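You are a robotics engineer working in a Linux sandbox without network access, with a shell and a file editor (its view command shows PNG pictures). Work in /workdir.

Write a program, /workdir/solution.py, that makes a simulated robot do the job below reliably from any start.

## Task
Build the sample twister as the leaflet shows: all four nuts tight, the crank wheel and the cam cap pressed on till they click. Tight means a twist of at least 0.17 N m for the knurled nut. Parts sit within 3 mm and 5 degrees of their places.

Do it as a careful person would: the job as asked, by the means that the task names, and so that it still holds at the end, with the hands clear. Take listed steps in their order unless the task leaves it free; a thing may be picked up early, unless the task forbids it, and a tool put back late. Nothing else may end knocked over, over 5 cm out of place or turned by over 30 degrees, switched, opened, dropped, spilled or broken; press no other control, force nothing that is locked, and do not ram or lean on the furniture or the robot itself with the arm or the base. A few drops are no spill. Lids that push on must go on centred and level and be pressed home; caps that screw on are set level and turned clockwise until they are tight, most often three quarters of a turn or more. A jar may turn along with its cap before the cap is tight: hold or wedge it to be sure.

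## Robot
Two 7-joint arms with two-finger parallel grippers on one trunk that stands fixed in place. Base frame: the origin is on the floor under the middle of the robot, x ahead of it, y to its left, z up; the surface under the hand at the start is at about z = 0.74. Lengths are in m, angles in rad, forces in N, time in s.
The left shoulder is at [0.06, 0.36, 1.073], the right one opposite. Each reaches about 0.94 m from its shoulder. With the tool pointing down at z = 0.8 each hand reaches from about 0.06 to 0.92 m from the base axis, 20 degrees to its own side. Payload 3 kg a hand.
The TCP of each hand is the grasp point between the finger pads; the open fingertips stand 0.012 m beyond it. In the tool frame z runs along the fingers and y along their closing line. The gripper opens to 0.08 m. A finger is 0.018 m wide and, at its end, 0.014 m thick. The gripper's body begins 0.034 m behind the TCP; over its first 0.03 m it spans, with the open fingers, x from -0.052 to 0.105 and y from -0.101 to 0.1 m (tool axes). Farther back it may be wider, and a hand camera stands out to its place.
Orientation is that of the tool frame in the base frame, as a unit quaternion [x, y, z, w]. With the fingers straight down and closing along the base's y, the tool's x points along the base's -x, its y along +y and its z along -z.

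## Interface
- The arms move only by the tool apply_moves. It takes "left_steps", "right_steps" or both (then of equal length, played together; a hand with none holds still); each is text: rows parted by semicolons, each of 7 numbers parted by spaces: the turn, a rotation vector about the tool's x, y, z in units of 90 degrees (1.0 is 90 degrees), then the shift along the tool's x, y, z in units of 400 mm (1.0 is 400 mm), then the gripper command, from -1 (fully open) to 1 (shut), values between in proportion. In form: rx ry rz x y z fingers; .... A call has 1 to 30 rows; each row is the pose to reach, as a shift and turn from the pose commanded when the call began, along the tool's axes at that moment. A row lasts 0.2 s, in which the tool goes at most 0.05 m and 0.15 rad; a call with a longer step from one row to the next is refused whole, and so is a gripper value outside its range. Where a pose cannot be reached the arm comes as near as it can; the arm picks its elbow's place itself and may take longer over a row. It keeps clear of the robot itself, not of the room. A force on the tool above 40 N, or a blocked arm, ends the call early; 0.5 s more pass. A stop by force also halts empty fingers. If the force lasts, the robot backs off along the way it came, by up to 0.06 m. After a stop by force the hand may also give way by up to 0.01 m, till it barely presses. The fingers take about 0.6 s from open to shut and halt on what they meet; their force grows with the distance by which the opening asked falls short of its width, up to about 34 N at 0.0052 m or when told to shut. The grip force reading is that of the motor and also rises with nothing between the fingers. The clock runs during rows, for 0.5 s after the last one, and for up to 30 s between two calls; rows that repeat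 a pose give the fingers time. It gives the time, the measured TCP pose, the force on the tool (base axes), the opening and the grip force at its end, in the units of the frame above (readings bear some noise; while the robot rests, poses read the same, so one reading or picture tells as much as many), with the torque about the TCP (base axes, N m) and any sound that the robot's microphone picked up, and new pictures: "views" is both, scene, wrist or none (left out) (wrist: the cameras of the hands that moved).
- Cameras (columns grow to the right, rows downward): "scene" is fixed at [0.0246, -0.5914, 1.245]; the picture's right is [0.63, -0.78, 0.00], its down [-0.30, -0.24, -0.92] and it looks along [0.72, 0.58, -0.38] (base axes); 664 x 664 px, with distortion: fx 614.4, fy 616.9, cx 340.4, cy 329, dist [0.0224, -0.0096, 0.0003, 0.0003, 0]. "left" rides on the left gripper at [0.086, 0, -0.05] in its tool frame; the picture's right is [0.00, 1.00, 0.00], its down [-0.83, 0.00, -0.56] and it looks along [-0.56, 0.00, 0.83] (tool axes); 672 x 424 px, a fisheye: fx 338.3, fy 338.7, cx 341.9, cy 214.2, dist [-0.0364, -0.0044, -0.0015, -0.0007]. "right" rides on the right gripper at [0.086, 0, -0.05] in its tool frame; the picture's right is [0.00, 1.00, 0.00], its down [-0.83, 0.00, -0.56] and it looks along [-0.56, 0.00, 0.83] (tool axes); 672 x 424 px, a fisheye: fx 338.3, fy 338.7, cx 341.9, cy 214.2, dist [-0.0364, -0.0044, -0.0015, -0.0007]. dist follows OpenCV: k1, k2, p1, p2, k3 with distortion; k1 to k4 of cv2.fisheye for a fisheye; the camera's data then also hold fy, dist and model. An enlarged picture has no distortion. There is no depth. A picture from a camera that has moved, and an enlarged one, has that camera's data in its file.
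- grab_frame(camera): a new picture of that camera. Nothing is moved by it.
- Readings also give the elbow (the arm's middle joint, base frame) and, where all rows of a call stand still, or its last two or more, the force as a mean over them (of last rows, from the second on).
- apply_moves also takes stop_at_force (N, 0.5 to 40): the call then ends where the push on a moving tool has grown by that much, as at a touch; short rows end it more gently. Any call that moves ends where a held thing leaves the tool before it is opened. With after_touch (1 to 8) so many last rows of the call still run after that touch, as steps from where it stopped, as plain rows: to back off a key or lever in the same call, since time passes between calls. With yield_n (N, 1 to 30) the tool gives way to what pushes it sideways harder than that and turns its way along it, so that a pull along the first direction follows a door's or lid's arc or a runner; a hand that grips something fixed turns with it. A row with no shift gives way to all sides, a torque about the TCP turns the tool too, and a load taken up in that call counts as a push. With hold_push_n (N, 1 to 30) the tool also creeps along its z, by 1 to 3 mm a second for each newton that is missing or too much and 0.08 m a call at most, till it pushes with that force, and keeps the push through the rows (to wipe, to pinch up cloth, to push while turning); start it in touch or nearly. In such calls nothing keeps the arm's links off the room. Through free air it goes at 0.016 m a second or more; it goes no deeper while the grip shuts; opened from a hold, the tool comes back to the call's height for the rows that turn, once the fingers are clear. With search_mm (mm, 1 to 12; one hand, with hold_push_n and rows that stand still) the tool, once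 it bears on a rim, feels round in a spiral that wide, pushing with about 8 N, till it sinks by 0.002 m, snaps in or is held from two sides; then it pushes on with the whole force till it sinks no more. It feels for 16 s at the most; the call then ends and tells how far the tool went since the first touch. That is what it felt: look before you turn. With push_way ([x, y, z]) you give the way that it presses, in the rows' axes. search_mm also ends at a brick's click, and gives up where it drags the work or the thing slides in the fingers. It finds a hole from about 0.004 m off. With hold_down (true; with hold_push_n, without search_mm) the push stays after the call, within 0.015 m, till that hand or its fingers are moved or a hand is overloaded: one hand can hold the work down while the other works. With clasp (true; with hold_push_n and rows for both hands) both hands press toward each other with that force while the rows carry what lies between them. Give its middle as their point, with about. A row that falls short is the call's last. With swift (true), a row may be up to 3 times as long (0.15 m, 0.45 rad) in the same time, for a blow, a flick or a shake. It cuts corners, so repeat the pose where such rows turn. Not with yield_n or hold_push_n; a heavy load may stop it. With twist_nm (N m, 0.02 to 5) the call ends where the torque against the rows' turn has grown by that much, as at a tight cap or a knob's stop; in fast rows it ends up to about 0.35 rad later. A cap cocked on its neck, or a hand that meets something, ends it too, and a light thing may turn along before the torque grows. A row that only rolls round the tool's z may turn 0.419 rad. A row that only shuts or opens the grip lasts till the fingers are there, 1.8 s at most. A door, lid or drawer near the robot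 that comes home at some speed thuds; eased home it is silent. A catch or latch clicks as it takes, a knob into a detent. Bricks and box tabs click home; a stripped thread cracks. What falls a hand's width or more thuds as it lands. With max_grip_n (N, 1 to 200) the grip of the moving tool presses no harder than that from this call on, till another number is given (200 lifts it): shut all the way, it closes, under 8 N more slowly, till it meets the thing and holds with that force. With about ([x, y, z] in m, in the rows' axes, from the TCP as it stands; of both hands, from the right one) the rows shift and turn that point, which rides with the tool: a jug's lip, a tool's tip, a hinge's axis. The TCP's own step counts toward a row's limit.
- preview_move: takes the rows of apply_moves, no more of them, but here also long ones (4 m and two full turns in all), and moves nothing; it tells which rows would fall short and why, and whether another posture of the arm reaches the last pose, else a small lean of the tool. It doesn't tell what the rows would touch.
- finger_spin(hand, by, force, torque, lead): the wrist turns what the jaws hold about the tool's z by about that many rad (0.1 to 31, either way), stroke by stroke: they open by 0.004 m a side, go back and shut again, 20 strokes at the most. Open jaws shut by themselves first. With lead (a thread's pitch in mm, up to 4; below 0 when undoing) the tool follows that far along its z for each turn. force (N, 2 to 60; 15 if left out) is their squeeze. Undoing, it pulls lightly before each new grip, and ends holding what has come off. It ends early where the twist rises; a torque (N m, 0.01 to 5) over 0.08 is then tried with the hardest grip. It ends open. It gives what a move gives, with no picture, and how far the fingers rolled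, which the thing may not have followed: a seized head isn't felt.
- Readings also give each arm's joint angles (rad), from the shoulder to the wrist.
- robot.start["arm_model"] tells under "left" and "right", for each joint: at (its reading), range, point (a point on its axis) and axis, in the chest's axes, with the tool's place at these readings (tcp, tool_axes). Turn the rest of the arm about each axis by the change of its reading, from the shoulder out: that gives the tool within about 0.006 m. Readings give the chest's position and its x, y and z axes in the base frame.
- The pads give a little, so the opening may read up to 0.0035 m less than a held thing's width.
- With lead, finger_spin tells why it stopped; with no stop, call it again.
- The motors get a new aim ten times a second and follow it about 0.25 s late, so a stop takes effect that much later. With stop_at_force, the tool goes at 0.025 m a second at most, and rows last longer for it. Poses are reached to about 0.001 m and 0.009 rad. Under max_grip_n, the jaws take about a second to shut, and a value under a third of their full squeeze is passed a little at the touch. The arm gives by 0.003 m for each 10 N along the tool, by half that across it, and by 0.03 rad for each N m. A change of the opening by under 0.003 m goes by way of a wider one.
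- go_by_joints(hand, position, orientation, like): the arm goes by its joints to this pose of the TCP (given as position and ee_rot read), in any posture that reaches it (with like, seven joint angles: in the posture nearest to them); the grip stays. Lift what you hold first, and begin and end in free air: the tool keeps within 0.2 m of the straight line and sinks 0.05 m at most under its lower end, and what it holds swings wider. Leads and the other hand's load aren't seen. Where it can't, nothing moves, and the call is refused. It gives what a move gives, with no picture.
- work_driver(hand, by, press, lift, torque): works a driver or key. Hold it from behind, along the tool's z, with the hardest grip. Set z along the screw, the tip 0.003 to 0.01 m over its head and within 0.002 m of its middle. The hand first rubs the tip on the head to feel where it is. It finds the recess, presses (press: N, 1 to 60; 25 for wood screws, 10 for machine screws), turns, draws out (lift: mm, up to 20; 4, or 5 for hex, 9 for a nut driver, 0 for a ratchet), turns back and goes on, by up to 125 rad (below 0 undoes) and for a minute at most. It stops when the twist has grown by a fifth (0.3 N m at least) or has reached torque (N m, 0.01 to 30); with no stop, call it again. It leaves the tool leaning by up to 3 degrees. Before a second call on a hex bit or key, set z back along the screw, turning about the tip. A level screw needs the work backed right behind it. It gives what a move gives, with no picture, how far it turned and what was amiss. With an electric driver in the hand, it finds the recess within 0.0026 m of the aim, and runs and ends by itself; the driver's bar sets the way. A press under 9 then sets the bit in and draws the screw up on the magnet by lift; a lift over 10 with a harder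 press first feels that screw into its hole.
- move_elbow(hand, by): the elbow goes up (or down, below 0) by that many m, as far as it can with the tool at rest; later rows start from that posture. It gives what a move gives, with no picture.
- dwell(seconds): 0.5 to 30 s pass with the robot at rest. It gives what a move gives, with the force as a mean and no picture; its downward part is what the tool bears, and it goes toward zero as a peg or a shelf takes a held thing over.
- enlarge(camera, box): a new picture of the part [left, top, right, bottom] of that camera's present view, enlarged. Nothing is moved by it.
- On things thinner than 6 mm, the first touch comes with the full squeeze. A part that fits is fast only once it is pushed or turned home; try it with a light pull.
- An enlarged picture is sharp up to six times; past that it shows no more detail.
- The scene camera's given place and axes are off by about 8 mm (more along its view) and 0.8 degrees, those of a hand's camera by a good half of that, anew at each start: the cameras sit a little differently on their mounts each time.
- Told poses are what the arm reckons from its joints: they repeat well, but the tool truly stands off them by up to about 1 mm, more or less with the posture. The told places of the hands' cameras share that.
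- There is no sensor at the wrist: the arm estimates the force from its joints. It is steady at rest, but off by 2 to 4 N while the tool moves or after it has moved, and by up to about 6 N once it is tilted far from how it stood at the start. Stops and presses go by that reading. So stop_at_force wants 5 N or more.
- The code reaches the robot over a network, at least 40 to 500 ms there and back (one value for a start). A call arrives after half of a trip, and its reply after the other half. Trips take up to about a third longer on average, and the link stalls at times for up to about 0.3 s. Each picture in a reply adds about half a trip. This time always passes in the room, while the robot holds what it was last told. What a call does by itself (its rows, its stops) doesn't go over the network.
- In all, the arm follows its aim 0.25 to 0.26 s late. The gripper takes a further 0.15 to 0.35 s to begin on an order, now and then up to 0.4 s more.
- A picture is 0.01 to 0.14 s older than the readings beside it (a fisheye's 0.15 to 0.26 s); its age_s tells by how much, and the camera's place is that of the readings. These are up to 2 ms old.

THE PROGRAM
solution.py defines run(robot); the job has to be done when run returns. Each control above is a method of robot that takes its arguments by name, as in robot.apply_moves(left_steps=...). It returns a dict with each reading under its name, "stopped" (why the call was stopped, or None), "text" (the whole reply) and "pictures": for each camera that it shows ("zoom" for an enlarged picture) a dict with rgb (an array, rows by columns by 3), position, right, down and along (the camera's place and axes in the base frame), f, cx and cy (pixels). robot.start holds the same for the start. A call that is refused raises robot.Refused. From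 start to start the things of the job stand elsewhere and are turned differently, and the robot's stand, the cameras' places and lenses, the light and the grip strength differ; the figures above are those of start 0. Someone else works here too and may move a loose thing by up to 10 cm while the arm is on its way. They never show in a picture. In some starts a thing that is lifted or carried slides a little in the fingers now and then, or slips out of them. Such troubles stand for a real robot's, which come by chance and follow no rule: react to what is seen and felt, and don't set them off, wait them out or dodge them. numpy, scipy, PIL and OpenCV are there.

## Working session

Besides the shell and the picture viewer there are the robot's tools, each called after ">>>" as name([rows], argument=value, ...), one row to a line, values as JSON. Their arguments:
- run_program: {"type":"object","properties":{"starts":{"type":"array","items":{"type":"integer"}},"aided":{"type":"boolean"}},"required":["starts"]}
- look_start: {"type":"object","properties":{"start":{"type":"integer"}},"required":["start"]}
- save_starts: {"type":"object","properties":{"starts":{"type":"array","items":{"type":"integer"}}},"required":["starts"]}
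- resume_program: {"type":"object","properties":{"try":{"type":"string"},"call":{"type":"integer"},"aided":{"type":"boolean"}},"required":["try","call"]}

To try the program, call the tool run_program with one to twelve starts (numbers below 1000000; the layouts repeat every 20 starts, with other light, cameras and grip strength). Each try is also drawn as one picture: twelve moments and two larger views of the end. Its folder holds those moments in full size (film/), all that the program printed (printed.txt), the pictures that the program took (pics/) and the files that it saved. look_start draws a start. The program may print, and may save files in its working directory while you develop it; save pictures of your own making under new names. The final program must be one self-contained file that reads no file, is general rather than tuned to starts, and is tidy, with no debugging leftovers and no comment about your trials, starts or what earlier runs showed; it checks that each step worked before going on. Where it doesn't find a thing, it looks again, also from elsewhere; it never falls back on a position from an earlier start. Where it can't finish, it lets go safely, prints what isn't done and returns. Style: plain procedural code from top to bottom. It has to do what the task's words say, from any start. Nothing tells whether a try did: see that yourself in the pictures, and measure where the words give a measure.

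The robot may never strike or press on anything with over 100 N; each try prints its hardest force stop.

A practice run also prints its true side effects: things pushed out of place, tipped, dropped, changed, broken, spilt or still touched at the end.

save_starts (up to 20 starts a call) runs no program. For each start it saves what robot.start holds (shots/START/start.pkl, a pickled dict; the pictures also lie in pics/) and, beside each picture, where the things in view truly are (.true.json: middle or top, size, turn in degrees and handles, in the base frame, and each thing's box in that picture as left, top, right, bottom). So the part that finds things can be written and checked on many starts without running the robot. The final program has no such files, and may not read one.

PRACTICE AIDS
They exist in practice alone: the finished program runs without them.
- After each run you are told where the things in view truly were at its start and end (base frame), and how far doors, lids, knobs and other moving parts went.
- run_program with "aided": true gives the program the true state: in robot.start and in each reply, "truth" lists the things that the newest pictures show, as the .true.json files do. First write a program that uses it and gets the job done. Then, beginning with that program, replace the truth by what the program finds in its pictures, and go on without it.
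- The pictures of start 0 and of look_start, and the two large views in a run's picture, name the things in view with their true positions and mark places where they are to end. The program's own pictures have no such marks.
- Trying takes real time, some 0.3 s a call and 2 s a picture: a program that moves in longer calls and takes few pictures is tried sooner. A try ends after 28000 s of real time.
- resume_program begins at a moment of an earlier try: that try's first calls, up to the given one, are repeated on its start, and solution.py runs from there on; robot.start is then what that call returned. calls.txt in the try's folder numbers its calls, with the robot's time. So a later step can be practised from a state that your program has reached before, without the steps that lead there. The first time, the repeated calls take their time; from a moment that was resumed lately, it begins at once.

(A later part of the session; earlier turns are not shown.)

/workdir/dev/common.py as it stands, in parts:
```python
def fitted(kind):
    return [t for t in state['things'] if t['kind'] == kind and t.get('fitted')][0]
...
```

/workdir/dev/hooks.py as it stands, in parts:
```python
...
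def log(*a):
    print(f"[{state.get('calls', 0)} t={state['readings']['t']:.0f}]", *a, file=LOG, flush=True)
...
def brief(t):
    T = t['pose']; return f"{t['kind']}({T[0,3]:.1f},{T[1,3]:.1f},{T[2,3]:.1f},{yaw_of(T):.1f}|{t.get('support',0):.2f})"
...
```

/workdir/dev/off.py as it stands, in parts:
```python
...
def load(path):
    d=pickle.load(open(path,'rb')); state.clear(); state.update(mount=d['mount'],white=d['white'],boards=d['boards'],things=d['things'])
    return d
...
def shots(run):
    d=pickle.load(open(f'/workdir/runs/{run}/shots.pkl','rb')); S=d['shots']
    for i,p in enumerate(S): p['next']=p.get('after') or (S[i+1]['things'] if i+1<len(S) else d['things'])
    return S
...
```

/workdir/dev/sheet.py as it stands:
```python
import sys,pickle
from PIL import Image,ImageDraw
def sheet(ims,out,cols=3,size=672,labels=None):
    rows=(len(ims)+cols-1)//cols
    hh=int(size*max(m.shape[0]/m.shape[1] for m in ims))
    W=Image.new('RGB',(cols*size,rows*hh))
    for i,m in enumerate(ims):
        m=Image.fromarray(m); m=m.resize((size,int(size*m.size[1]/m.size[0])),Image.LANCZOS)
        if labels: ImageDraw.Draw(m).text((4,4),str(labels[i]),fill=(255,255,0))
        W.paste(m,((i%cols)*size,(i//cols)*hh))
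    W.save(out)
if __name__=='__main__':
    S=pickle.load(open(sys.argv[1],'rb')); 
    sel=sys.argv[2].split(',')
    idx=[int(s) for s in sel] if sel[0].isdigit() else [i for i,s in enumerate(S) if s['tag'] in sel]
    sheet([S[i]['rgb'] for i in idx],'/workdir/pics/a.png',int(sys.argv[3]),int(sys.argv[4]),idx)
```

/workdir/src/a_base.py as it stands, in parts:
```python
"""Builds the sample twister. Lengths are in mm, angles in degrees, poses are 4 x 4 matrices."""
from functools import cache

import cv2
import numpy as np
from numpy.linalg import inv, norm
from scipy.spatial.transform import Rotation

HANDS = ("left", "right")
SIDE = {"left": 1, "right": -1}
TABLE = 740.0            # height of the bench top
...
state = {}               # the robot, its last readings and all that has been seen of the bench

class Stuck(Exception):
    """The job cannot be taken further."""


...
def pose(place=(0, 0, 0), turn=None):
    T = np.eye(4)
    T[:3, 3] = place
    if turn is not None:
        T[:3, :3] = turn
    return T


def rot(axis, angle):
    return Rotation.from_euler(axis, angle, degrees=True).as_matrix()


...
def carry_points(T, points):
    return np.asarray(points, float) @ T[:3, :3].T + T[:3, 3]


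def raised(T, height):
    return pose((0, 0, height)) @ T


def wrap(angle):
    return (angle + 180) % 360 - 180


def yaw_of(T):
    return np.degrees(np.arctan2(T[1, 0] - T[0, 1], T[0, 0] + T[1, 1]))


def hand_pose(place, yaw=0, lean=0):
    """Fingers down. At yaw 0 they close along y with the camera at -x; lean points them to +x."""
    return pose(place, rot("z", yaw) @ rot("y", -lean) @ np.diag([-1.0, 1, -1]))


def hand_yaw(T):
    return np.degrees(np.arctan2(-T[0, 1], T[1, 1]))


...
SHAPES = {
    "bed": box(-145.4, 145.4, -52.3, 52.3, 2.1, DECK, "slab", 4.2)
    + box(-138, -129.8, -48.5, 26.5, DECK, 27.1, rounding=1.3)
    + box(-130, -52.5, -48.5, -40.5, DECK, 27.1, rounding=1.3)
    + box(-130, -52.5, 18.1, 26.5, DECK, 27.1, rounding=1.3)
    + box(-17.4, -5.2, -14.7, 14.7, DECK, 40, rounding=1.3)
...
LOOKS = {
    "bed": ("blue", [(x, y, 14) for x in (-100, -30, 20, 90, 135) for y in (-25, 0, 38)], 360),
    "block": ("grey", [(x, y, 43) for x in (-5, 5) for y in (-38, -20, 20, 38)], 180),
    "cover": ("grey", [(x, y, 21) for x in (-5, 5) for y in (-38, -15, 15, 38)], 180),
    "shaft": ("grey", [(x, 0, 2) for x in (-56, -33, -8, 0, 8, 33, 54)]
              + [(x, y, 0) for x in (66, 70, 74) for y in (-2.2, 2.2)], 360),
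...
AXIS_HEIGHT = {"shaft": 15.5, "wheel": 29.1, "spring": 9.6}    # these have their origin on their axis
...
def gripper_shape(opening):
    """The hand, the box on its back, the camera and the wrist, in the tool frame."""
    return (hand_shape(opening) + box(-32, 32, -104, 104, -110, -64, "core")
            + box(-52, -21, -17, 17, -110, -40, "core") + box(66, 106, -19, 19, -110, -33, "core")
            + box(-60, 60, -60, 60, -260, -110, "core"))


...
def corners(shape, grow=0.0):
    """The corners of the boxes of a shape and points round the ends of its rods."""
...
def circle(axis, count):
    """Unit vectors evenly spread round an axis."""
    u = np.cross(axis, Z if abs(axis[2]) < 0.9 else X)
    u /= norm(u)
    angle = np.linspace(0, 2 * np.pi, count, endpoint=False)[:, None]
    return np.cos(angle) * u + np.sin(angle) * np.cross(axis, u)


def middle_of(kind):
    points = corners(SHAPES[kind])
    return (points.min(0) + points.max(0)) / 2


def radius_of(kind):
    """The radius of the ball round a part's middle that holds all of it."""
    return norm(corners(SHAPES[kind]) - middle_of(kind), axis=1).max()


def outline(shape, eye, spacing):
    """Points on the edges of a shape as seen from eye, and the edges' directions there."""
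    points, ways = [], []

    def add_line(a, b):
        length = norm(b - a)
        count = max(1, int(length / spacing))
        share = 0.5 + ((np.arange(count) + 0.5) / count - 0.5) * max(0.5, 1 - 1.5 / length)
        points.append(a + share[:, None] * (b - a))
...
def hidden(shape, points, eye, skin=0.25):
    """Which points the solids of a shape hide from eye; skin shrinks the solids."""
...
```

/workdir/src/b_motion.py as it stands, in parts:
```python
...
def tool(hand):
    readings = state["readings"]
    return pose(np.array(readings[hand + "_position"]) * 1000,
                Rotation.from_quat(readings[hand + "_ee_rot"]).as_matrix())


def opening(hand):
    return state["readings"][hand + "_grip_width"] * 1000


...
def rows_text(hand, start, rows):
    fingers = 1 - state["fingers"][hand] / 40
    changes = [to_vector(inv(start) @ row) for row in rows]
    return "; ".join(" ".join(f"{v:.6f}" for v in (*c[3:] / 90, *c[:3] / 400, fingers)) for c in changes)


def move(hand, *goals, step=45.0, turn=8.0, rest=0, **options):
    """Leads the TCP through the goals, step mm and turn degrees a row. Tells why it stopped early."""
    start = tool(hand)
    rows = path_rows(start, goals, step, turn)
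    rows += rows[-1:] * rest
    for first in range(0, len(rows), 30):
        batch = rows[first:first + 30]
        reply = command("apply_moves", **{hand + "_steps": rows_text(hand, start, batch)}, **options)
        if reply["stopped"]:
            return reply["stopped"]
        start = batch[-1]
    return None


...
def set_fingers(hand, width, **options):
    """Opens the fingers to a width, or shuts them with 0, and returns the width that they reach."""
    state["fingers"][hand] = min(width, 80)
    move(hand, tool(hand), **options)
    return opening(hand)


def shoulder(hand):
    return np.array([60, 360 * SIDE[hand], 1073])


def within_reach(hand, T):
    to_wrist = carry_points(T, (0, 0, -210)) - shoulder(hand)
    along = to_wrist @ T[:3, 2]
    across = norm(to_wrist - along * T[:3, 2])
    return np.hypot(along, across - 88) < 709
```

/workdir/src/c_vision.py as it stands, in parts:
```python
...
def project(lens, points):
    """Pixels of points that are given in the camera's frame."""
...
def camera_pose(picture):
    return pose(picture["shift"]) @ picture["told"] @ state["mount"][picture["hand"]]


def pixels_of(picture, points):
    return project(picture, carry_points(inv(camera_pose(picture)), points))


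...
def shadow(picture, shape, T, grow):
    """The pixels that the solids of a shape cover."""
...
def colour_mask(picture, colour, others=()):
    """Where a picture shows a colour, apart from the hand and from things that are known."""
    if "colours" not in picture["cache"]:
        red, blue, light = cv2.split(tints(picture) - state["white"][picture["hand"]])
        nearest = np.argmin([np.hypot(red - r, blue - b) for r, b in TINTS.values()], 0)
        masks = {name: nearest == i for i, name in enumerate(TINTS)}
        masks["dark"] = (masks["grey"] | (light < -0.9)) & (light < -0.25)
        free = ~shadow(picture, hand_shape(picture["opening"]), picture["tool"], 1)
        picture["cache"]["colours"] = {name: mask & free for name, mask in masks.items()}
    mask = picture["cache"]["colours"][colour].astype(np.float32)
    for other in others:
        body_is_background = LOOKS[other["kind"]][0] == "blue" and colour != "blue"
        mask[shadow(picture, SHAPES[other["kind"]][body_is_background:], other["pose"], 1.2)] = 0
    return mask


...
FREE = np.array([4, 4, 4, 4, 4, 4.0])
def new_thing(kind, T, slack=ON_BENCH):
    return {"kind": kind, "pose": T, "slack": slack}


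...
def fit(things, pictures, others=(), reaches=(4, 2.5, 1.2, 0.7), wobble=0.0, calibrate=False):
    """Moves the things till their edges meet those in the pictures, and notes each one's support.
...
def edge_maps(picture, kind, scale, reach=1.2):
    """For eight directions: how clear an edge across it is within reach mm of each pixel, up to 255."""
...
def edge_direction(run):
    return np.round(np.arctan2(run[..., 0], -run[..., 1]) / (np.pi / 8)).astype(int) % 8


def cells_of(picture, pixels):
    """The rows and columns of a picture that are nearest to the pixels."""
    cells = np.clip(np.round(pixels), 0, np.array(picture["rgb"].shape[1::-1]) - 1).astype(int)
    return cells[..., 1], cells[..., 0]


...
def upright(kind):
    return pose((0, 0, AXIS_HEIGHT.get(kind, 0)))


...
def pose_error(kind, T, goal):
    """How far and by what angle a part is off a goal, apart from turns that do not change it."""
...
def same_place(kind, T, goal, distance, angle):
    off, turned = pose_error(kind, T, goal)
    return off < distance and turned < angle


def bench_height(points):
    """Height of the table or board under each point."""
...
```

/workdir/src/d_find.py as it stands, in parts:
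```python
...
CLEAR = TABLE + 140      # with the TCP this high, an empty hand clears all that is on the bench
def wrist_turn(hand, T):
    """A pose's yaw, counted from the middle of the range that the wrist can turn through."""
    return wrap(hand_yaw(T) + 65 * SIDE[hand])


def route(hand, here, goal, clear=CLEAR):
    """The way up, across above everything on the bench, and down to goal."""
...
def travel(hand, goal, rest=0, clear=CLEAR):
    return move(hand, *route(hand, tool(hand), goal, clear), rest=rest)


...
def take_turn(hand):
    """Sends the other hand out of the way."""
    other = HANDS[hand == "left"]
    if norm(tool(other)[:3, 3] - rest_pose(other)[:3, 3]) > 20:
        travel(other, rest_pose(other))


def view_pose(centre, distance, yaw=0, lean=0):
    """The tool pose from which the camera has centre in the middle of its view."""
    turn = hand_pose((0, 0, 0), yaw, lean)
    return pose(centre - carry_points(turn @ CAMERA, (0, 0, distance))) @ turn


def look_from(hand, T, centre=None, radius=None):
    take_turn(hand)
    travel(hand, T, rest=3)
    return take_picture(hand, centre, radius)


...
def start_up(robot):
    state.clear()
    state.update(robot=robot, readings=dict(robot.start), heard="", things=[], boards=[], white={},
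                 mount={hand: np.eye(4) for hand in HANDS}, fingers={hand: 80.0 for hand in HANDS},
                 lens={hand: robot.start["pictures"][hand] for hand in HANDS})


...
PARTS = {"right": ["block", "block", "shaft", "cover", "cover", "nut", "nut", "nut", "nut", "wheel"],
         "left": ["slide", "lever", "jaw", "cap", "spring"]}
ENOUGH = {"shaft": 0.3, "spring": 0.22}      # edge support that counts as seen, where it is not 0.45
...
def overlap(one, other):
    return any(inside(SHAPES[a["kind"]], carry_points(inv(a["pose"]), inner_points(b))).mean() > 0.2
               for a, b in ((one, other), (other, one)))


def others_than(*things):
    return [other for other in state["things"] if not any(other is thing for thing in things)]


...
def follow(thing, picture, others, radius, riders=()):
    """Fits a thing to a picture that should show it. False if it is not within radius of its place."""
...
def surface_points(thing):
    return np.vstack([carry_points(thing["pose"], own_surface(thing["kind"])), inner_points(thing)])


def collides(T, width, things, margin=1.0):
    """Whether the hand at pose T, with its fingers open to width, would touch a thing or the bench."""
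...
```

```bash
cd /workdir; mv src/g_build.py src/i_build.py; mv src/f_handle.py src/h_mount.py
cat > src/f_lost.py <<'E'
# ---------------------------------------------------------------- finding a part that lies anyhow

BENCH = np.array([(550, -555), (925, 625)])      # the corners of the free bench top
REGIONS = [(x, y) for x in (660, 820) for y in (-460, -270, -80, 110, 300, 490)]
VIEW_YAWS = (-70, 0, 70)


def lookalikes(kind, things):
    """The things that may show the colour of a kind of part."""
    showing = {"brass": ("nut", "jaw", "shaft"), "red": ("wheel",), "blue": ("bed", "slide")}
    return [thing for thing in things if thing["kind"] in showing.get(LOOKS[kind][0], SHAPES)]


def stray_spots(kind, pictures, centre, others):
    """The places round centre that show a part's colour from all sides, though nothing known is there."""
    steps = np.arange(-140, 141, 4.0)
    cells = np.stack(np.meshgrid(centre[0] + steps, centre[1] + steps, TABLE + np.arange(5, 110, 4.0)), -1)
    coloured, stray = 0, 0
    for picture in pictures:
        where = cells_of(picture, pixels_of(picture, cells))
        coloured += colour_mask(picture, LOOKS[kind][0])[where]
        stray += colour_mask(picture, LOOKS[kind][0], lookalikes(kind, others))[where]
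    over_bed = (abs(carry_points(inv(state["bed"]["pose"]), cells)[..., :2]) < (170, 70)).all(-1)
    on_bench = ((cells[..., :2] > BENCH[0]) & (cells[..., :2] < BENCH[1])).all(-1)
    votes = stray * (coloured / 3) ** 6 * (coloured > 1) * on_bench * (over_bed | (cells[..., 2] < TABLE + 55))
    spots = []
    for _ in range(3):
        density = gaussian_filter(votes, radius_of(kind) / 10)
        spot = cells[np.unravel_index(density.argmax(), density.shape)]
        for _ in range(4):
            near = norm(cells - spot, axis=-1) < radius_of(kind) + 6
            spot = (votes[near] @ cells[near] + 1e-6 * spot) / (votes[near].sum() + 1e-6)
        if votes[near].sum() > 15:
            spots.append(spot)
        votes[near] = 0
    return spots


@cache
def edge_templates(kind):
    """Lines of sight all round a part, and for each 50 edge points that it shows, with their directions."""
    height = np.linspace(-0.997, 0.997, 300)
    angle = np.arange(300) * np.pi * (3 - np.sqrt(5))
    sights = np.c_[np.sqrt(1 - height ** 2)[:, None] * np.c_[np.cos(angle), np.sin(angle)], height]
    templates = []
    for eye in middle_of(kind) + 230 * sights:
        points, ways = outline(SHAPES[kind], eye, 1.5)
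        shown = np.flatnonzero(~hidden(SHAPES[kind], points, eye))
        templates.append(np.c_[points - middle_of(kind), ways][shown[np.linspace(0, len(shown) - 1, 50).astype(int)]])
    return sights, np.array(templates, np.float32)


def score_maps(kind, picture, spot, reach, others):
    """What an edge point earns at each pixel, by its direction: much on an edge, little on the bench."""
    def distance_from(mask):
        return cv2.distanceTransform((mask == 0).astype(np.uint8), cv2.DIST_L2, 3) / scale

    scale = picture["f"] / norm(camera_pose(picture)[:3, 3] - spot)
    near_colour = distance_from(colour_mask(picture, LOOKS[kind][0], lookalikes(kind, others))) < 3
    bench = colour_mask(picture, "green") + colour_mask(picture, "wood")
    bench += colour_mask(picture, "blue") * (kind != "slide")
    penalty = np.clip(distance_from(bench == 0) - 1, 0, 8) / 8
    edges = edge_maps(picture, kind, scale, reach)
    return np.array([(m * np.where(near_colour, 0.4, 0.15) - 100 * penalty).astype(np.int8) for m in edges])


def pose_scores(kind, turns, places, pictures, maps):
    """How well a part fits the pictures with its middle at each of the places, turned by turns."""
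    sights, templates = edge_templates(kind)
    scores = np.zeros(len(places))
    for picture, earned in zip(pictures, maps):
        camera = camera_pose(picture)
        template = templates[(np.einsum("nij,ni->nj", turns, camera[:3, 3] - places) @ sights.T).argmax(1)]
        to_camera = turns.transpose(0, 2, 1) @ camera[:3, :3]
        seen = template[..., :3] @ to_camera + carry_points(inv(camera), places)[:, None]
        pixels = project(picture, seen)
        run = project(picture, seen + template[..., 3:] @ to_camera) - pixels
        scores += earned[(edge_direction(run), *cells_of(picture, pixels))].mean(1) / 100 / len(pictures)
    lowest = (turns[:, 2] @ (corners(SHAPES[kind]) - middle_of(kind)).T).min(1) + places[:, 2]
    return scores - np.maximum(TABLE - 2 - lowest, 0) / 20


def likely_poses(kind, pictures, spot, others):
    """Poses round a spot that fit the pictures well: random ones, bettered by ever smaller changes."""
    random = np.random.default_rng(0)
    radius = radius_of(kind)
    turns = Rotation.random(4000, random_state=0).as_matrix()
    places = spot + random.normal(size=(len(turns), 3)) * (1 + radius / 12)
    for reach, count in ((3, 240), (3, 80), (1.2, 50)):
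        maps = [score_maps(kind, picture, spot, reach, others) for picture in pictures]
        scores = np.concatenate([pose_scores(kind, turns[i:i + 1000], places[i:i + 1000], pictures, maps)
                                 for i in range(0, len(turns), 1000)])
        kept = np.argsort(-scores)[:count]
        turns, places, scores = turns[kept], places[kept], scores[kept]
        for size in np.geomspace(1.5, 0.3, 60) * reach:
            new_turns = Rotation.from_rotvec(random.normal(size=(count, 3)) * size / radius).as_matrix() @ turns
            new_places = places + random.normal(size=(count, 3)) * size * 0.6
            new_scores = pose_scores(kind, new_turns, new_places, pictures, maps)
            better = new_scores > scores
            turns[better], places[better], scores[better] = new_turns[better], new_places[better], new_scores[better]
        flips = [np.eye(3)] + [rot(axis, 180) for axis in "xyz"] + [rot("x", 90), rot("x", -90)]
        if count > 50:
            turns, places = np.vstack([turns @ flip for flip in flips]), np.vstack([places] * len(flips))
    chosen = []
    for i in np.argsort(-scores):
        T = pose(places[i], turns[i]) @ pose(-middle_of(kind))
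        if len(chosen) < 8 and not any(same_place(kind, T, c, 4, 15) for c in chosen):
            chosen.append(T)
    return chosen


def left_over(thing, picture, others):
    """The share of the stray colour at and round a thing that it does not account for."""
    stray = colour_mask(picture, LOOKS[thing["kind"]][0], lookalikes(thing["kind"], others))
    own, around = (stray[shadow(picture, SHAPES[thing["kind"]], thing["pose"], grow)].sum() for grow in (0.7, 6))
    return 1 - own / (around + 1)


def measure_lie(kind, pictures, spot, others):
    """The pose of a part at a spot, whichever way up it lies, or None if it is not there."""
    found = [new_thing(kind, T, FREE) for T in likely_poses(kind, pictures, spot, others)]
    for thing in found:
        fit([thing], pictures, others, reaches=(2.5, 1.2, 0.7), wobble=0.2)
        thing["merit"] = thing["support"] - np.mean([left_over(thing, picture, others) for picture in pictures])
    found = [thing for thing in found if not any(overlap(thing, other) for other in others)]
    return max(found, key=lambda thing: thing["merit"], default=None)
E
python3 - <<'E'
import re
s=open('/workdir/src/a_base.py').read()
s=s.replace("from numpy.linalg import inv, norm\n","from numpy.linalg import inv, norm\nfrom scipy.ndimage import gaussian_filter\n")
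s=s.replace("def middle_of(kind):","@cache\ndef middle_of(kind):").replace("def radius_of(kind):","@cache\ndef radius_of(kind):")
open('/workdir/src/a_base.py','w').write(s)
s=open('/workdir/src/c_vision.py').read()
s=s.replace('''        picture["cache"]["colours"] = {''','''        free[[0, -1]] = free[:, [0, -1]] = False
        picture["cache"]["colours"] = {''')
open('/workdir/src/c_vision.py','w').write(s)
E
cat > dev/t4.py <<'E'
exec(open('/workdir/dev/off.py').read())
for run in sys.argv[1:]:
    d=load(f'runs/{run}/shots.pkl'); S=d['shots']; state['bed']=[t for t in d['things'] if t['kind']=='bed'][0]
    for i,p in enumerate(S[:14]): print(i,p['hand'],p['tool'][:3,3].round(),end='; ')
    print()
    TH=S[12]['things']; state['bed']=[t for t in d['things'] if t['kind']=='bed'][0]
    for t in TH:
        if t['kind']=='bed': continue
        h='right' if t['kind'] in PARTS['right'] else 'left'
        pics=[p for p in S[2:12] if p['hand']==h][:3]; oth=[o for o in TH if o is not t]
        t0=time.time(); mid=carry_points(t['pose'],middle_of(t['kind']))
        sp=stray_spots(t['kind'],pics,mid+(30,20,0),oth); t1=time.time()
        f=measure_lie(t['kind'],pics,sp[0],oth) if sp else None
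        print(t['kind'],[(s-mid).round() for s in sp], f and (np.round(pose_error(t['kind'],f['pose'],t['pose']),1),round(f['support'],2),round(f['merit'],2)),f'{t1-t0:.1f} {time.time()-t1:.1f}s')
E
python3 dev/t4.py 018_start8
```

```text
0 left [ 600.  220. 1071.]; 1 right [ 600. -220. 1069.]; 2 left [700. 356. 960.]; 3 left [711. 299. 933.]; 4 left [710. 412. 932.]; 5 left [740. 342. 854.]; 6 left [728. 329. 854.]; 7 right [ 696. -288.  960.]; 8 right [ 707. -231.  933.]; 9 right [ 706. -345.  932.]; 10 right [ 739. -280.  853.]; 11 right [ 726. -268.  854.]; 12 left [754.  41. 950.]; 13 left [752.  34. 952.]; 
slide [array([ -7.,   2., -12.]), array([ 157., -117.,  -10.])] (array([0.2, 0.1]), 0.7, np.float32(0.7)) 0.3 3.4s
lever [array([114.,  32.,  22.]), array([111., -84.,  20.]), array([12., -0.,  4.])] (array([108. , 173.2]), 0.08, np.float32(-0.28)) 0.1 1.7s
jaw [array([-1.,  1.,  5.]), array([-15.,  10.,  35.])] (array([0.3, 0.6]), 0.75, np.float32(0.74)) 0.1 0.9s
cap [array([ 0., -0., -1.]), array([   9., -120.,    6.])] (array([0.5, 1.1]), 0.81, np.float32(0.8)) 0.1 0.8s
spring [array([0., 1., 1.]), array([-2., -7., 24.])] (array([0.9, 2.9]), 0.62, np.float32(0.56)) 0.1 1.6s
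block [array([ 3., -1., -0.]), array([ 57.,   7., -21.])] (array([0.2, 0.2]), 0.84, np.float32(0.83)) 0.3 1.6s
block [array([ 2., -3.,  3.]), array([ 52.,  37., -20.]), array([122.,   7.,  14.])] (array([0.2, 0.1]), 0.77, np.float32(0.76)) 0.1 0.6s
cover [array([ 1., -1.,  5.]), array([53.,  2., -9.]), array([-54.,   0.,  25.])] (array([0.2, 0.7]), 0.67, np.float32(0.65)) 0.1 0.9s
cover [array([ 3., -1.,  4.]), array([ 55.,   7., -10.]), array([-49., -11.,  24.])] (array([0.4, 1.5]), 0.62, np.float32(0.61)) 0.1 0.6s
nut [array([ 0., -0.,  2.]), array([ 18.,  -7., -10.]), array([-16.,   5.,  20.])] (array([0.4, 1.5]), 0.78, np.float32(0.78)) 0.1 0.8s
nut [array([ 1., -0.,  2.]), array([-12.,   1.,  23.])] (array([0.5, 2. ]), 0.79, np.float32(0.78)) 0.1 0.6s
nut [array([ 1., -0.,  2.]), array([-16.,   1.,  20.])] (array([0.4, 1.6]), 0.77, np.float32(0.77)) 0.1 0.6s
nut [array([ 1., -0.,  2.]), array([-8.,  2., 25.])] (array([1.3, 4.8]), 0.71, np.float32(0.7)) 0.1 0.6s
shaft [array([ -1., -10.,   2.]), array([ 1., 80., -4.])] (array([0.5, 0.3]), 0.53, np.float32(0.51)) 0.1 1.9s
wheel [array([ 1., 14., -5.])] (array([0.8, 1. ]), 0.73, np.float32(0.73)) 0.1 0.9s
```

```bash
cd /workdir; python3 - <<'E'
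s=open('src/a_base.py').read()
s=s.replace('''class Stuck(Exception):
    """The job cannot be taken further."""
''','''class Lost(Exception):
    """A part is not where it was thought to be, in the fingers or on the bench."""


class Stuck(Exception):
    """The job cannot be taken further."""
''')
open('src/a_base.py','w').write(s)

s=open('src/b_motion.py').read()
s=s.replace('''        if reply["stopped"]:
            return reply["stopped"]
''','''        if opening(hand) < state["gripped"][hand] - 5 or "left the tool" in (reply["stopped"] or ""):
            if state["gripped"][hand]:
                raise Lost
        if reply["stopped"]:
            return reply["stopped"]
''')
s=s.replace('''    state["fingers"][hand] = min(width, 80)
''','''    state["fingers"][hand], state["gripped"][hand] = min(width, 80), 0
''')
s=s.replace('''def shoulder(hand):''','''def can_follow(hand, goals):
    """Whether the arm would reach all of the goals, one after the other."""
    try:
        reply = state["robot"].preview_move(**{hand + "_steps": rows_text(hand, tool(hand), goals)})
    except state["robot"].Refused:
        return False
    return "every row is in reach" in reply["text"]


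def shoulder(hand):''')
open('src/b_motion.py','w').write(s)

s=open('src/d_find.py').read()
s=s.replace('''fingers={hand: 80.0 for hand in HANDS},
''','''fingers={hand: 80.0 for hand in HANDS},
                 gripped={hand: 0 for hand in HANDS},
''')
open('src/d_find.py','w').write(s)

s=open('src/f_lost.py').read()
s=s.replace('''BENCH = np.array([(550, -555), (925, 625)])      # the corners of the free bench top
REGIONS = [(x, y) for x in (660, 820) for y in (-460, -270, -80, 110, 300, 490)]
VIEW_YAWS = (-70, 0, 70)
''','''REGIONS = [(x, y) for x in (660, 850) for y in (-460, -270, -80, 110, 300, 490)]
FROM_FRONT, FROM_BEHIND = (70, 0, -70), (110, 170, 228)      # the right hand's yaws for three views


def on_bench(points, margin=0):
    """Which points lie over the free bench top, short of the leaflet and the wall."""
    x, y = points[..., 0], points[..., 1]
    return (x > 545 + margin) & (x < np.where(y > 170, 930, 1040) - margin) & (abs(y - 35) < 595 - margin)
''')
s=s.replace('''        where = cells_of(picture, pixels_of(picture, cells))
        coloured += colour_mask(picture, LOOKS[kind][0])[where]
        stray += colour_mask(picture, LOOKS[kind][0], lookalikes(kind, others))[where]
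''','''        where, eye = cells_of(picture, pixels_of(picture, cells)), camera_pose(picture)[:3, 3]
        behind = eye + (cells - eye) * (eye[2] - TABLE) / (eye[2] - cells[..., 2:])
        coloured += colour_mask(picture, LOOKS[kind][0])[where]
        stray += colour_mask(picture, LOOKS[kind][0], lookalikes(kind, others))[where] * on_bench(behind)
''')
s=s.replace('''    on_bench = ((cells[..., :2] > BENCH[0]) & (cells[..., :2] < BENCH[1])).all(-1)
    votes = stray * (coloured / 3) ** 6 * (coloured > 1) * on_bench * (over_bed | (cells[..., 2] < TABLE + 55))
''','''    votes = stray * (coloured / 3) ** 6 * (coloured > 1) * (over_bed | (cells[..., 2] < TABLE + 55))
''')
s+='''

def three_views(spot, distance, radius, yaws):
    hand = "left" if spot[1] > 20 else "right"
    yaws = sorted((-SIDE[hand] * yaw for yaw in yaws), key=lambda yaw: yaw * wrap(yaws[1] - hand_yaw(tool(hand))))
    set_fingers(hand, 80)
    return [look_from(hand, view_pose(spot, distance, yaw), spot, radius) for yaw in yaws]


def settle(thing, pictures, others):
    """Gives a thing that stands upright on the bench exactly that pose."""
    level = max((thing["pose"] @ twin for twin in twins(thing["kind"], exact=True)), key=lambda T: T[2, 2])
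    place = (*level[:2, 3], bench_height(level[:3, 3])[0])
    trial = new_thing(thing["kind"], pose(place, rot("z", yaw_of(level))) @ upright(thing["kind"]))
    thing["pose"] = level
    if level[2, 2] > 0.98 and abs(trial["pose"][2, 3] - level[2, 3]) < 3:
        fit([trial], pictures, others, reaches=(1.2, 0.7), wobble=0.2)
        if trial["support"] > 0.9 * thing["support"]:
            thing["pose"] = trial["pose"]


def inspect(part, spot, yaws=FROM_FRONT):
    """Measures a part at a spot from three sides. False if it is not there."""
    kind, others = part["kind"], others_than(part)
    pictures = three_views(spot, 232, radius_of(kind) + 25, yaws)
    found = measure_lie(kind, pictures, spot, others)
    log('inspect', spot, found and (brief(found), round(found["merit"], 2), found["pose"][2, :3]))
    if found is None or found["merit"] < ENOUGH.get(kind, 0.4):
        return False
    settle(found, pictures, others)
    part.update(pose=found["pose"], support=found["support"])
    return True


def find_part(part, hint):
    """Looks for a part round hint, and then all over the bench."""
    regions = sorted(REGIONS, key=lambda region: norm(region - hint[:2]))
    areas = [(hint, FROM_FRONT), (hint, FROM_BEHIND)] + [(region, FROM_FRONT) for region in regions]
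    for centre, yaws in areas + areas:
        centre = np.array([np.clip(centre[0], 620, 850), centre[1], TABLE + 20])
        pictures = three_views(centre, 290, 175, yaws)
        spots = stray_spots(part["kind"], pictures, centre, others_than(part))
        log('spots', centre, spots)
        if any(inspect(part, spot, yaws) for spot in spots):
            return
    raise Stuck(f"a {part['kind']} is not to be found")
'''
open('src/f_lost.py','w').write(s)

s=open('src/a_base.py').read()
s=s.replace('''def outline(shape, eye, spacing):''','''@cache
def twins(kind, exact=False):
    """Turns of a part that make no difference to its place in the twister, or, if exact, to its looks."""
    if kind in AXIS_HEIGHT:
        rolls = [0] if exact and kind == "wheel" else range(0, 360, 1 if exact else 15)
        return [pose(turn=rot("x", roll) @ rot("z", yaw)) for roll in rolls for yaw in range(0, 360, LOOKS[kind][2])]
    turns = [pose(turn=rot("z", yaw)) for yaw in range(0, 360, LOOKS[kind][2] or 15)]
    if kind in ("jaw", "lever"):
        flip = pose(middle_of(kind), rot("y", 180)) @ pose(-middle_of(kind))
        turns += [turn @ flip for turn in turns]
    return turns


def outline(shape, eye, spacing):''')
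open('src/a_base.py','w').write(s)
E
cat > src/g_grip.py <<'E'
# ---------------------------------------------------------------- picking up

# How each part is gripped to be fitted: the TCP in the part's frame, the hand's yaws there with the
# best one first, the width between the pads, and the fingers' opening on their way to it and from it.
GRIPS = {
    "block": ((0, 0, 34), (90,), 20, 34),
    "cover": ((0, 0, 24), (90,), 20, 34),
    "shaft": ((0, 0, 5), (180, 0), 14, 30),
    "nut": ((0, 0, 14.5), (90,), 24.4, 38),
    "wheel": ((6.2, 0, 5), (180,), 58, 74),
    "slide": ((0, 0, 34), (0, 180), 58, 74),
    "spring": ((0, 0, 7), (0,), 19.2, 32),
    "jaw": ((0, -2.8, 18.5), (90,), 50, 64),
    "lever": ((0, 0, 16), (90, 270), 30, 44),
    "cap": ((0, 0, 16), (90,), 18, 32),
}
CLOSE_UP = np.array([6, 6, 0.7, 0.15, 0.15, 6])


def choose_grip(hand, part):
    """The grip for fitting a part, in its frame, and the twin that it is gripped as; None if there is none."""
    place, yaws, _, width = GRIPS[part["kind"]]
    choices = []
    for rank, yaw in enumerate(yaws):
        for twin in twins(part["kind"]):
            grip = twin @ hand_pose(place, yaw)
            T = part["pose"] @ grip
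            if T[2, 2] < -0.975 and within_reach(hand, T):
                cost = max(abs(wrap(hand_yaw(T) + 15 * SIDE[hand])), 20) + 100 * rank + 2e4 * (1 + T[2, 2])
                choices.append((cost, grip, twin))
    for _, grip, twin in sorted(choices, key=lambda choice: choice[0]):
        if not collides(part["pose"] @ grip, width, others_than(part)):
            return grip, twin
    return None


def take_hold(hand, part, grip, thickness):
    """Comes down on a part and shuts the fingers on it."""
    T = part["pose"] @ grip
    move(hand, raised(T, 30), rest=1)
    if move(hand, T, step=5, stop_at_force=8) or abs(set_fingers(hand, 0) - thickness + 1) > 3.5:
        raise Lost
    part["held"], state["gripped"][hand] = inv(grip), opening(hand)


def pick_up(hand, part):
    """Looks at a part from close by and grips it to be fitted. Returns the twin that it is gripped as."""
    kind = part["kind"]
    _, _, thickness, width = GRIPS[kind]
    grip, twin = choose_grip(hand, part)
    set_fingers(hand, width)
    middle = carry_points(part["pose"], middle_of(kind))
    picture = look_from(hand, raised(part["pose"] @ grip, 60), middle, radius_of(kind) + 30)
    part["slack"] = CLOSE_UP
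    if not follow(part, picture, others_than(part), 25) or collides(part["pose"] @ grip, width, others_than(part), 0):
        raise Lost
    log('close', brief(part))
    take_hold(hand, part, grip, thickness)
    return twin


def let_go(hand, part, width):
    set_fingers(hand, width)
    part.pop("held", None)
    move(hand, raised(tool(hand), 60), step=20, rest=3)


# ---------------------------------------------------------------- setting up a part that lies badly

# Where else each part can be pinched: the closing line, the width, and points between the pads.
PINCHES = {
    "block": [(X, 20, [(0, y, z) for y in (-34, -20, 20, 34) for z in (10, 34)] + [(0, 0, 10), (0, 0, 24)]),
              (Z, 44, [(0, y, 22) for y in (-34, -22, 22, 34)])],
    "cover": [(X, 20, [(0, y, 11) for y in (-34, -22, 22, 34)] + [(0, 0, 17)]),
              (Z, 22, [(0, y, 11) for y in (-34, -22, 22, 34)])],
    "shaft": [(Y, 14, [(0, 0, 0)]), (Y, 26, [(-32, 0, 0), (32, 0, 0)])],
    "nut": [(X, 24.4, [(0, 0, 10.2)])],
    "wheel": [(Y, 58, [(6.2, 0, 0)])],
    "slide": [(Y, 58, [(x, 0, z) for x in (-26, 0, 26) for z in (10, 26)]),
              (X, 75, [(0, y, z) for y in (-18, 0, 18) for z in (10, 26)]),
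              (Z, 52, [(x, 20, 26) for x in (-20, 0, 26)])],
    "spring": [(Y, 19.2, [(x, 0, 0) for x in (-7, 0, 7)])],
    "jaw": [(X, 50, [(0, 0, 7.9)])] + [(axis, width, [(x, 0, 7.9) for x in (-17, 0, 17)])
                                      for axis, width in ((Y, 13.2), (Z, 15.8))],
    "lever": [(X, 30, [(0, 0, 6.7)]), (X, 14, [(0, -40, 7)]), (Z, 13.4, [(0, 0, 6.7)])],
    "cap": [(X, 18, [(0, 0, 7.5)])],
}

# The ways to put a part down on the way to upright: the side that points up, the number of further
# moves that it then takes, and how many degrees off that lie it may be let go.
BAR_LIES = [(Z, 0, 18), (Y, 1, 6), (-Y, 1, 6), (X, 2, 12), (-X, 2, 12), (-Z, 2, 18)]
LIES = {
    "block": BAR_LIES,
    "cover": BAR_LIES,
    "shaft": [(Z, 0, 0)],
    "nut": [(Z, 0, 18), (Y, 1, 18), (-Y, 1, 18), (-Z, 2, 18)],
    "wheel": [(Z, 0, 6), (X, 1, 24)],
    "slide": [(Z, 0, 12), (X, 1, 12), (-X, 1, 12), (Y, 1.5, 12), (-Y, 1.5, 12)],
    "spring": [(Z, 0, 30)],
    "jaw": [(Z, 0, 24), (Y, 1, 24), (-Y, 1, 24)],
    "lever": [(Z, 0, 12)],
    "cap": [(Z, 0, 24), (Y, 1, 18), (-Y, 1, 18), (-Z, 2, 18)],
}


@cache
def pinch_grips(kind):
    """All grips on a part, in its frame, with their widths and with how poor they are."""
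    grips, widths, costs = [], [], []
    for axis, width, points in PINCHES[kind]:
        for point, closing, ahead in product(points, (axis, -axis), circle(axis, 60)):
            turn = np.c_[np.cross(closing, ahead), closing, ahead]
            for aside, back in product((-5, 0, 5), (2, 6, 10)):
                grips.append(pose(point + turn @ (aside, 0, -back), turn))
                widths.append(width)
                costs.append(abs(aside) + back ** 2 / 5 + norm(point - middle_of(kind)) / 4)
    return np.array(grips), np.array(widths), np.array(costs)


def lowest_points(poses, points):
    return np.concatenate([(batch[:, 2, :3] @ points.T).min(1) + batch[:, 2, 3]
                           for batch in np.array_split(poses, len(poses) // 2000 + 1)])


def ways_to_turn(part):
    """Grips that a part may be taken by, each with the pose to let go of it in, the best first.

    That pose is one over the origin of a level bench; with it comes the lie that the part sinks into."""
    kind = part["kind"]
    grips, widths, costs = pinch_grips(kind)
    body, hand_points = corners(SHAPES[kind]), corners(gripper_shape(widths.max() + 8))
    floor = max(carry_points(part["pose"], body)[:, 2].min() - 10, bench_height(part["pose"][:3, 3])[0])
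    ways = []
    for twin in twins(kind):
        picks = part["pose"] @ twin @ grips
        usable = np.flatnonzero((picks[:, 2, 2] < -0.45) & (abs(picks[:, 2, 1]) < 0.6))
        usable = usable[lowest_points(picks[usable], hand_points) > floor + 1]
        pick_costs = costs + 40 * (1 + picks[:, 2, 2]) + 80 * abs(picks[:, 2, 1])
        if kind == "wheel":
            pick_costs += 20 * (1 - twin[2, 2])
        for up, moves, most in LIES[kind]:
            for axis in (X, Y, Z):
                chosen = usable[abs(grips[usable, :3, 1] @ axis) > 0.9]
                if abs(up @ axis) > 0.1 or not len(chosen):
                    continue
                lie = pose(turn=np.array([axis, np.cross(up, axis), up]))
                for tilt in range(-most, most + 1, 6):
                    rest, drop = (resting(T, kind) for T in (lie, pose(turn=rot("x", tilt)) @ lie))
                    places = drop @ grips[chosen]
                    cost = 150 * moves + 2 * abs(tilt) + pick_costs[chosen] + 40 * (1 + places[:, 2, 2])
                    good = (places[:, 2, 2] < -0.3) & (lowest_points(places, hand_points) > 2.5)
                    ways += [(cost[i], twin @ grips[chosen[i]], widths[chosen[i]], places[i], rest @ inv(twin), twin)
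                             for i in np.argsort(cost + 1e3 * ~good)[:min(good.sum(), 40)]]
    return [way[1:] for way in sorted(ways, key=lambda way: way[0])]


def resting(T, kind):
    """A part's pose, shifted so that it rests on the origin."""
    middle = carry_points(T, middle_of(kind))
    return pose((-middle[0], -middle[1], -carry_points(T, corners(SHAPES[kind]))[:, 2].min())) @ T


def free_spots(hand, part):
    """Three level places with room round them where a hand can work, the best first."""
    spots = np.array([(x, y * SIDE[hand], 0.0) for x in range(620, 801, 15) for y in range(-60, 481, 15)])
    spots[:, 2] = bench_height(spots)
    ring = (radius_of(part["kind"]) + 12) * circle(Z, 12)
    level = [(bench_height(spot + ring) == spot[2]).all() and on_bench(spot + ring, 25).all()
             and within_reach(hand, hand_pose(spot + (20, 0, 10))) for spot in spots]
    taken = np.vstack([surface_points(thing)[::4] for thing in others_than(part)] + state["cradles"])
    room = np.array([norm(taken[:, :2] - spot[:2], axis=1).min() for spot in spots])
    merit = np.minimum(room, 110) - 0.15 * norm(spots[:, :2] - (690, 260 * SIDE[hand]), axis=1)
    merit[~np.array(level) | (room < radius_of(part["kind"]) + 15)] = -np.inf
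    chosen = []
    while len(chosen) < 3 and merit.max() > -np.inf:
        chosen.append(spots[merit.argmax()])
        merit[norm(spots - chosen[-1], axis=1) < 70] = -np.inf
    return chosen


def hand_fits(hand, T, width, things):
    """Whether a hand can come straight down to T, and stays off the leaflet and the wall."""
    far_side = carry_points(T, corners(gripper_shape(width)))
    walled = (far_side[:, 1] > 620) | (far_side[:, 1] > 170) & (far_side[:, 0] > 925)
    return (within_reach(hand, T) and not walled.any()
            and not any(collides(raised(T, height), width, things) for height in (0, 12, 28)))


def plan_turn(fitter, part, skip):
    """How to move a part so that it stands upright where the fitter's hand can take it, or nearer to that."""
    kind, others, spots = part["kind"], others_than(part), free_spots(fitter, part)
    clear = CLEAR + radius_of(kind)
    deadline, refused = time.process_time() + 60, []
    for (grip, thickness, place, lie, twin), hand in product(ways_to_turn(part), (fitter, HANDS[fitter == "left"])):
        pick, width = part["pose"] @ grip, min(thickness + 16, 80)
        if time.process_time() > deadline:
            break
        if any(hand == other and pick[:3, 2] @ T[:3, 2] > 0.99 and pick[:3, 1] @ T[:3, 1] > 0.9 for other, T in refused):
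            continue
        if not hand_fits(hand, pick, width, others + [part]):
            continue
        way_there = route(hand, tool(hand), pick)
        if not can_follow(hand, way_there):
            refused.append((hand, pick))
            continue
        options = []
        for rank, spot in enumerate(spots):
            for yaw in range(0, 360, 30):
                there = pose(spot, rot("z", yaw))
                T, top = there @ place, (there @ lie @ twin)[:3, 2]
                cost = rank + abs(wrist_turn(hand, T)) / 200 - T[0, 2] + 3 * max(top[0], 0)
                options.append((cost, T, there @ lie))
        for _, T, rest in sorted(options, key=lambda option: option[0])[:12]:
            standing = (rest @ twin)[2, 2] > 0.9
            if (hand_fits(hand, T, width, others) and (not standing or choose_grip_at(fitter, part, rest))
                    and can_follow(hand, way_there + route(hand, pick, T, clear))):
                skip -= 1
                if skip < 0:
                    return hand, grip, thickness, T, rest
                refused.append((hand, pick))
                break
    raise Stuck(f"a {kind} lies where it cannot be taken")


def choose_grip_at(hand, part, T):
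    """The grip that a part would be fitted by if it lay at T."""
    present, part["pose"] = part["pose"], T
    grip = choose_grip(hand, part)
    part["pose"] = present
    return grip


def turn_over(fitter, part, skip=0):
    """Takes a part in whatever way it can be taken and puts it down in a better lie."""
    hand, grip, thickness, T, rest = plan_turn(fitter, part, skip)
    log('turn', hand, thickness, 'pick', (part["pose"] @ grip)[:3, 2:].T.ravel(), 'place', T[:3, 2:].T.ravel(), rest[2, :3])
    width = min(thickness + 16, 80)
    take_turn(hand)
    set_fingers(hand, width)
    travel(hand, raised(part["pose"] @ grip, 40))
    take_hold(hand, part, grip, thickness)
    move(hand, raised(tool(hand), 20), step=10)
    travel(hand, raised(T, 12), rest=1, clear=CLEAR + radius_of(part["kind"]))
    move(hand, raised(T, -0.5), step=3, stop_at_force=6)
    part["pose"] = rest
    let_go(hand, part, width)
    if not inspect(part, carry_points(rest, middle_of(part["kind"]))):
        raise Lost
E
python3 - <<'E'
s=open('/workdir/src/a_base.py').read()
s=s.replace("from functools import cache\n","import time\nfrom functools import cache\nfrom itertools import product\n")
open('/workdir/src/a_base.py','w').write(s)
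E
```

```text
(no output)
```

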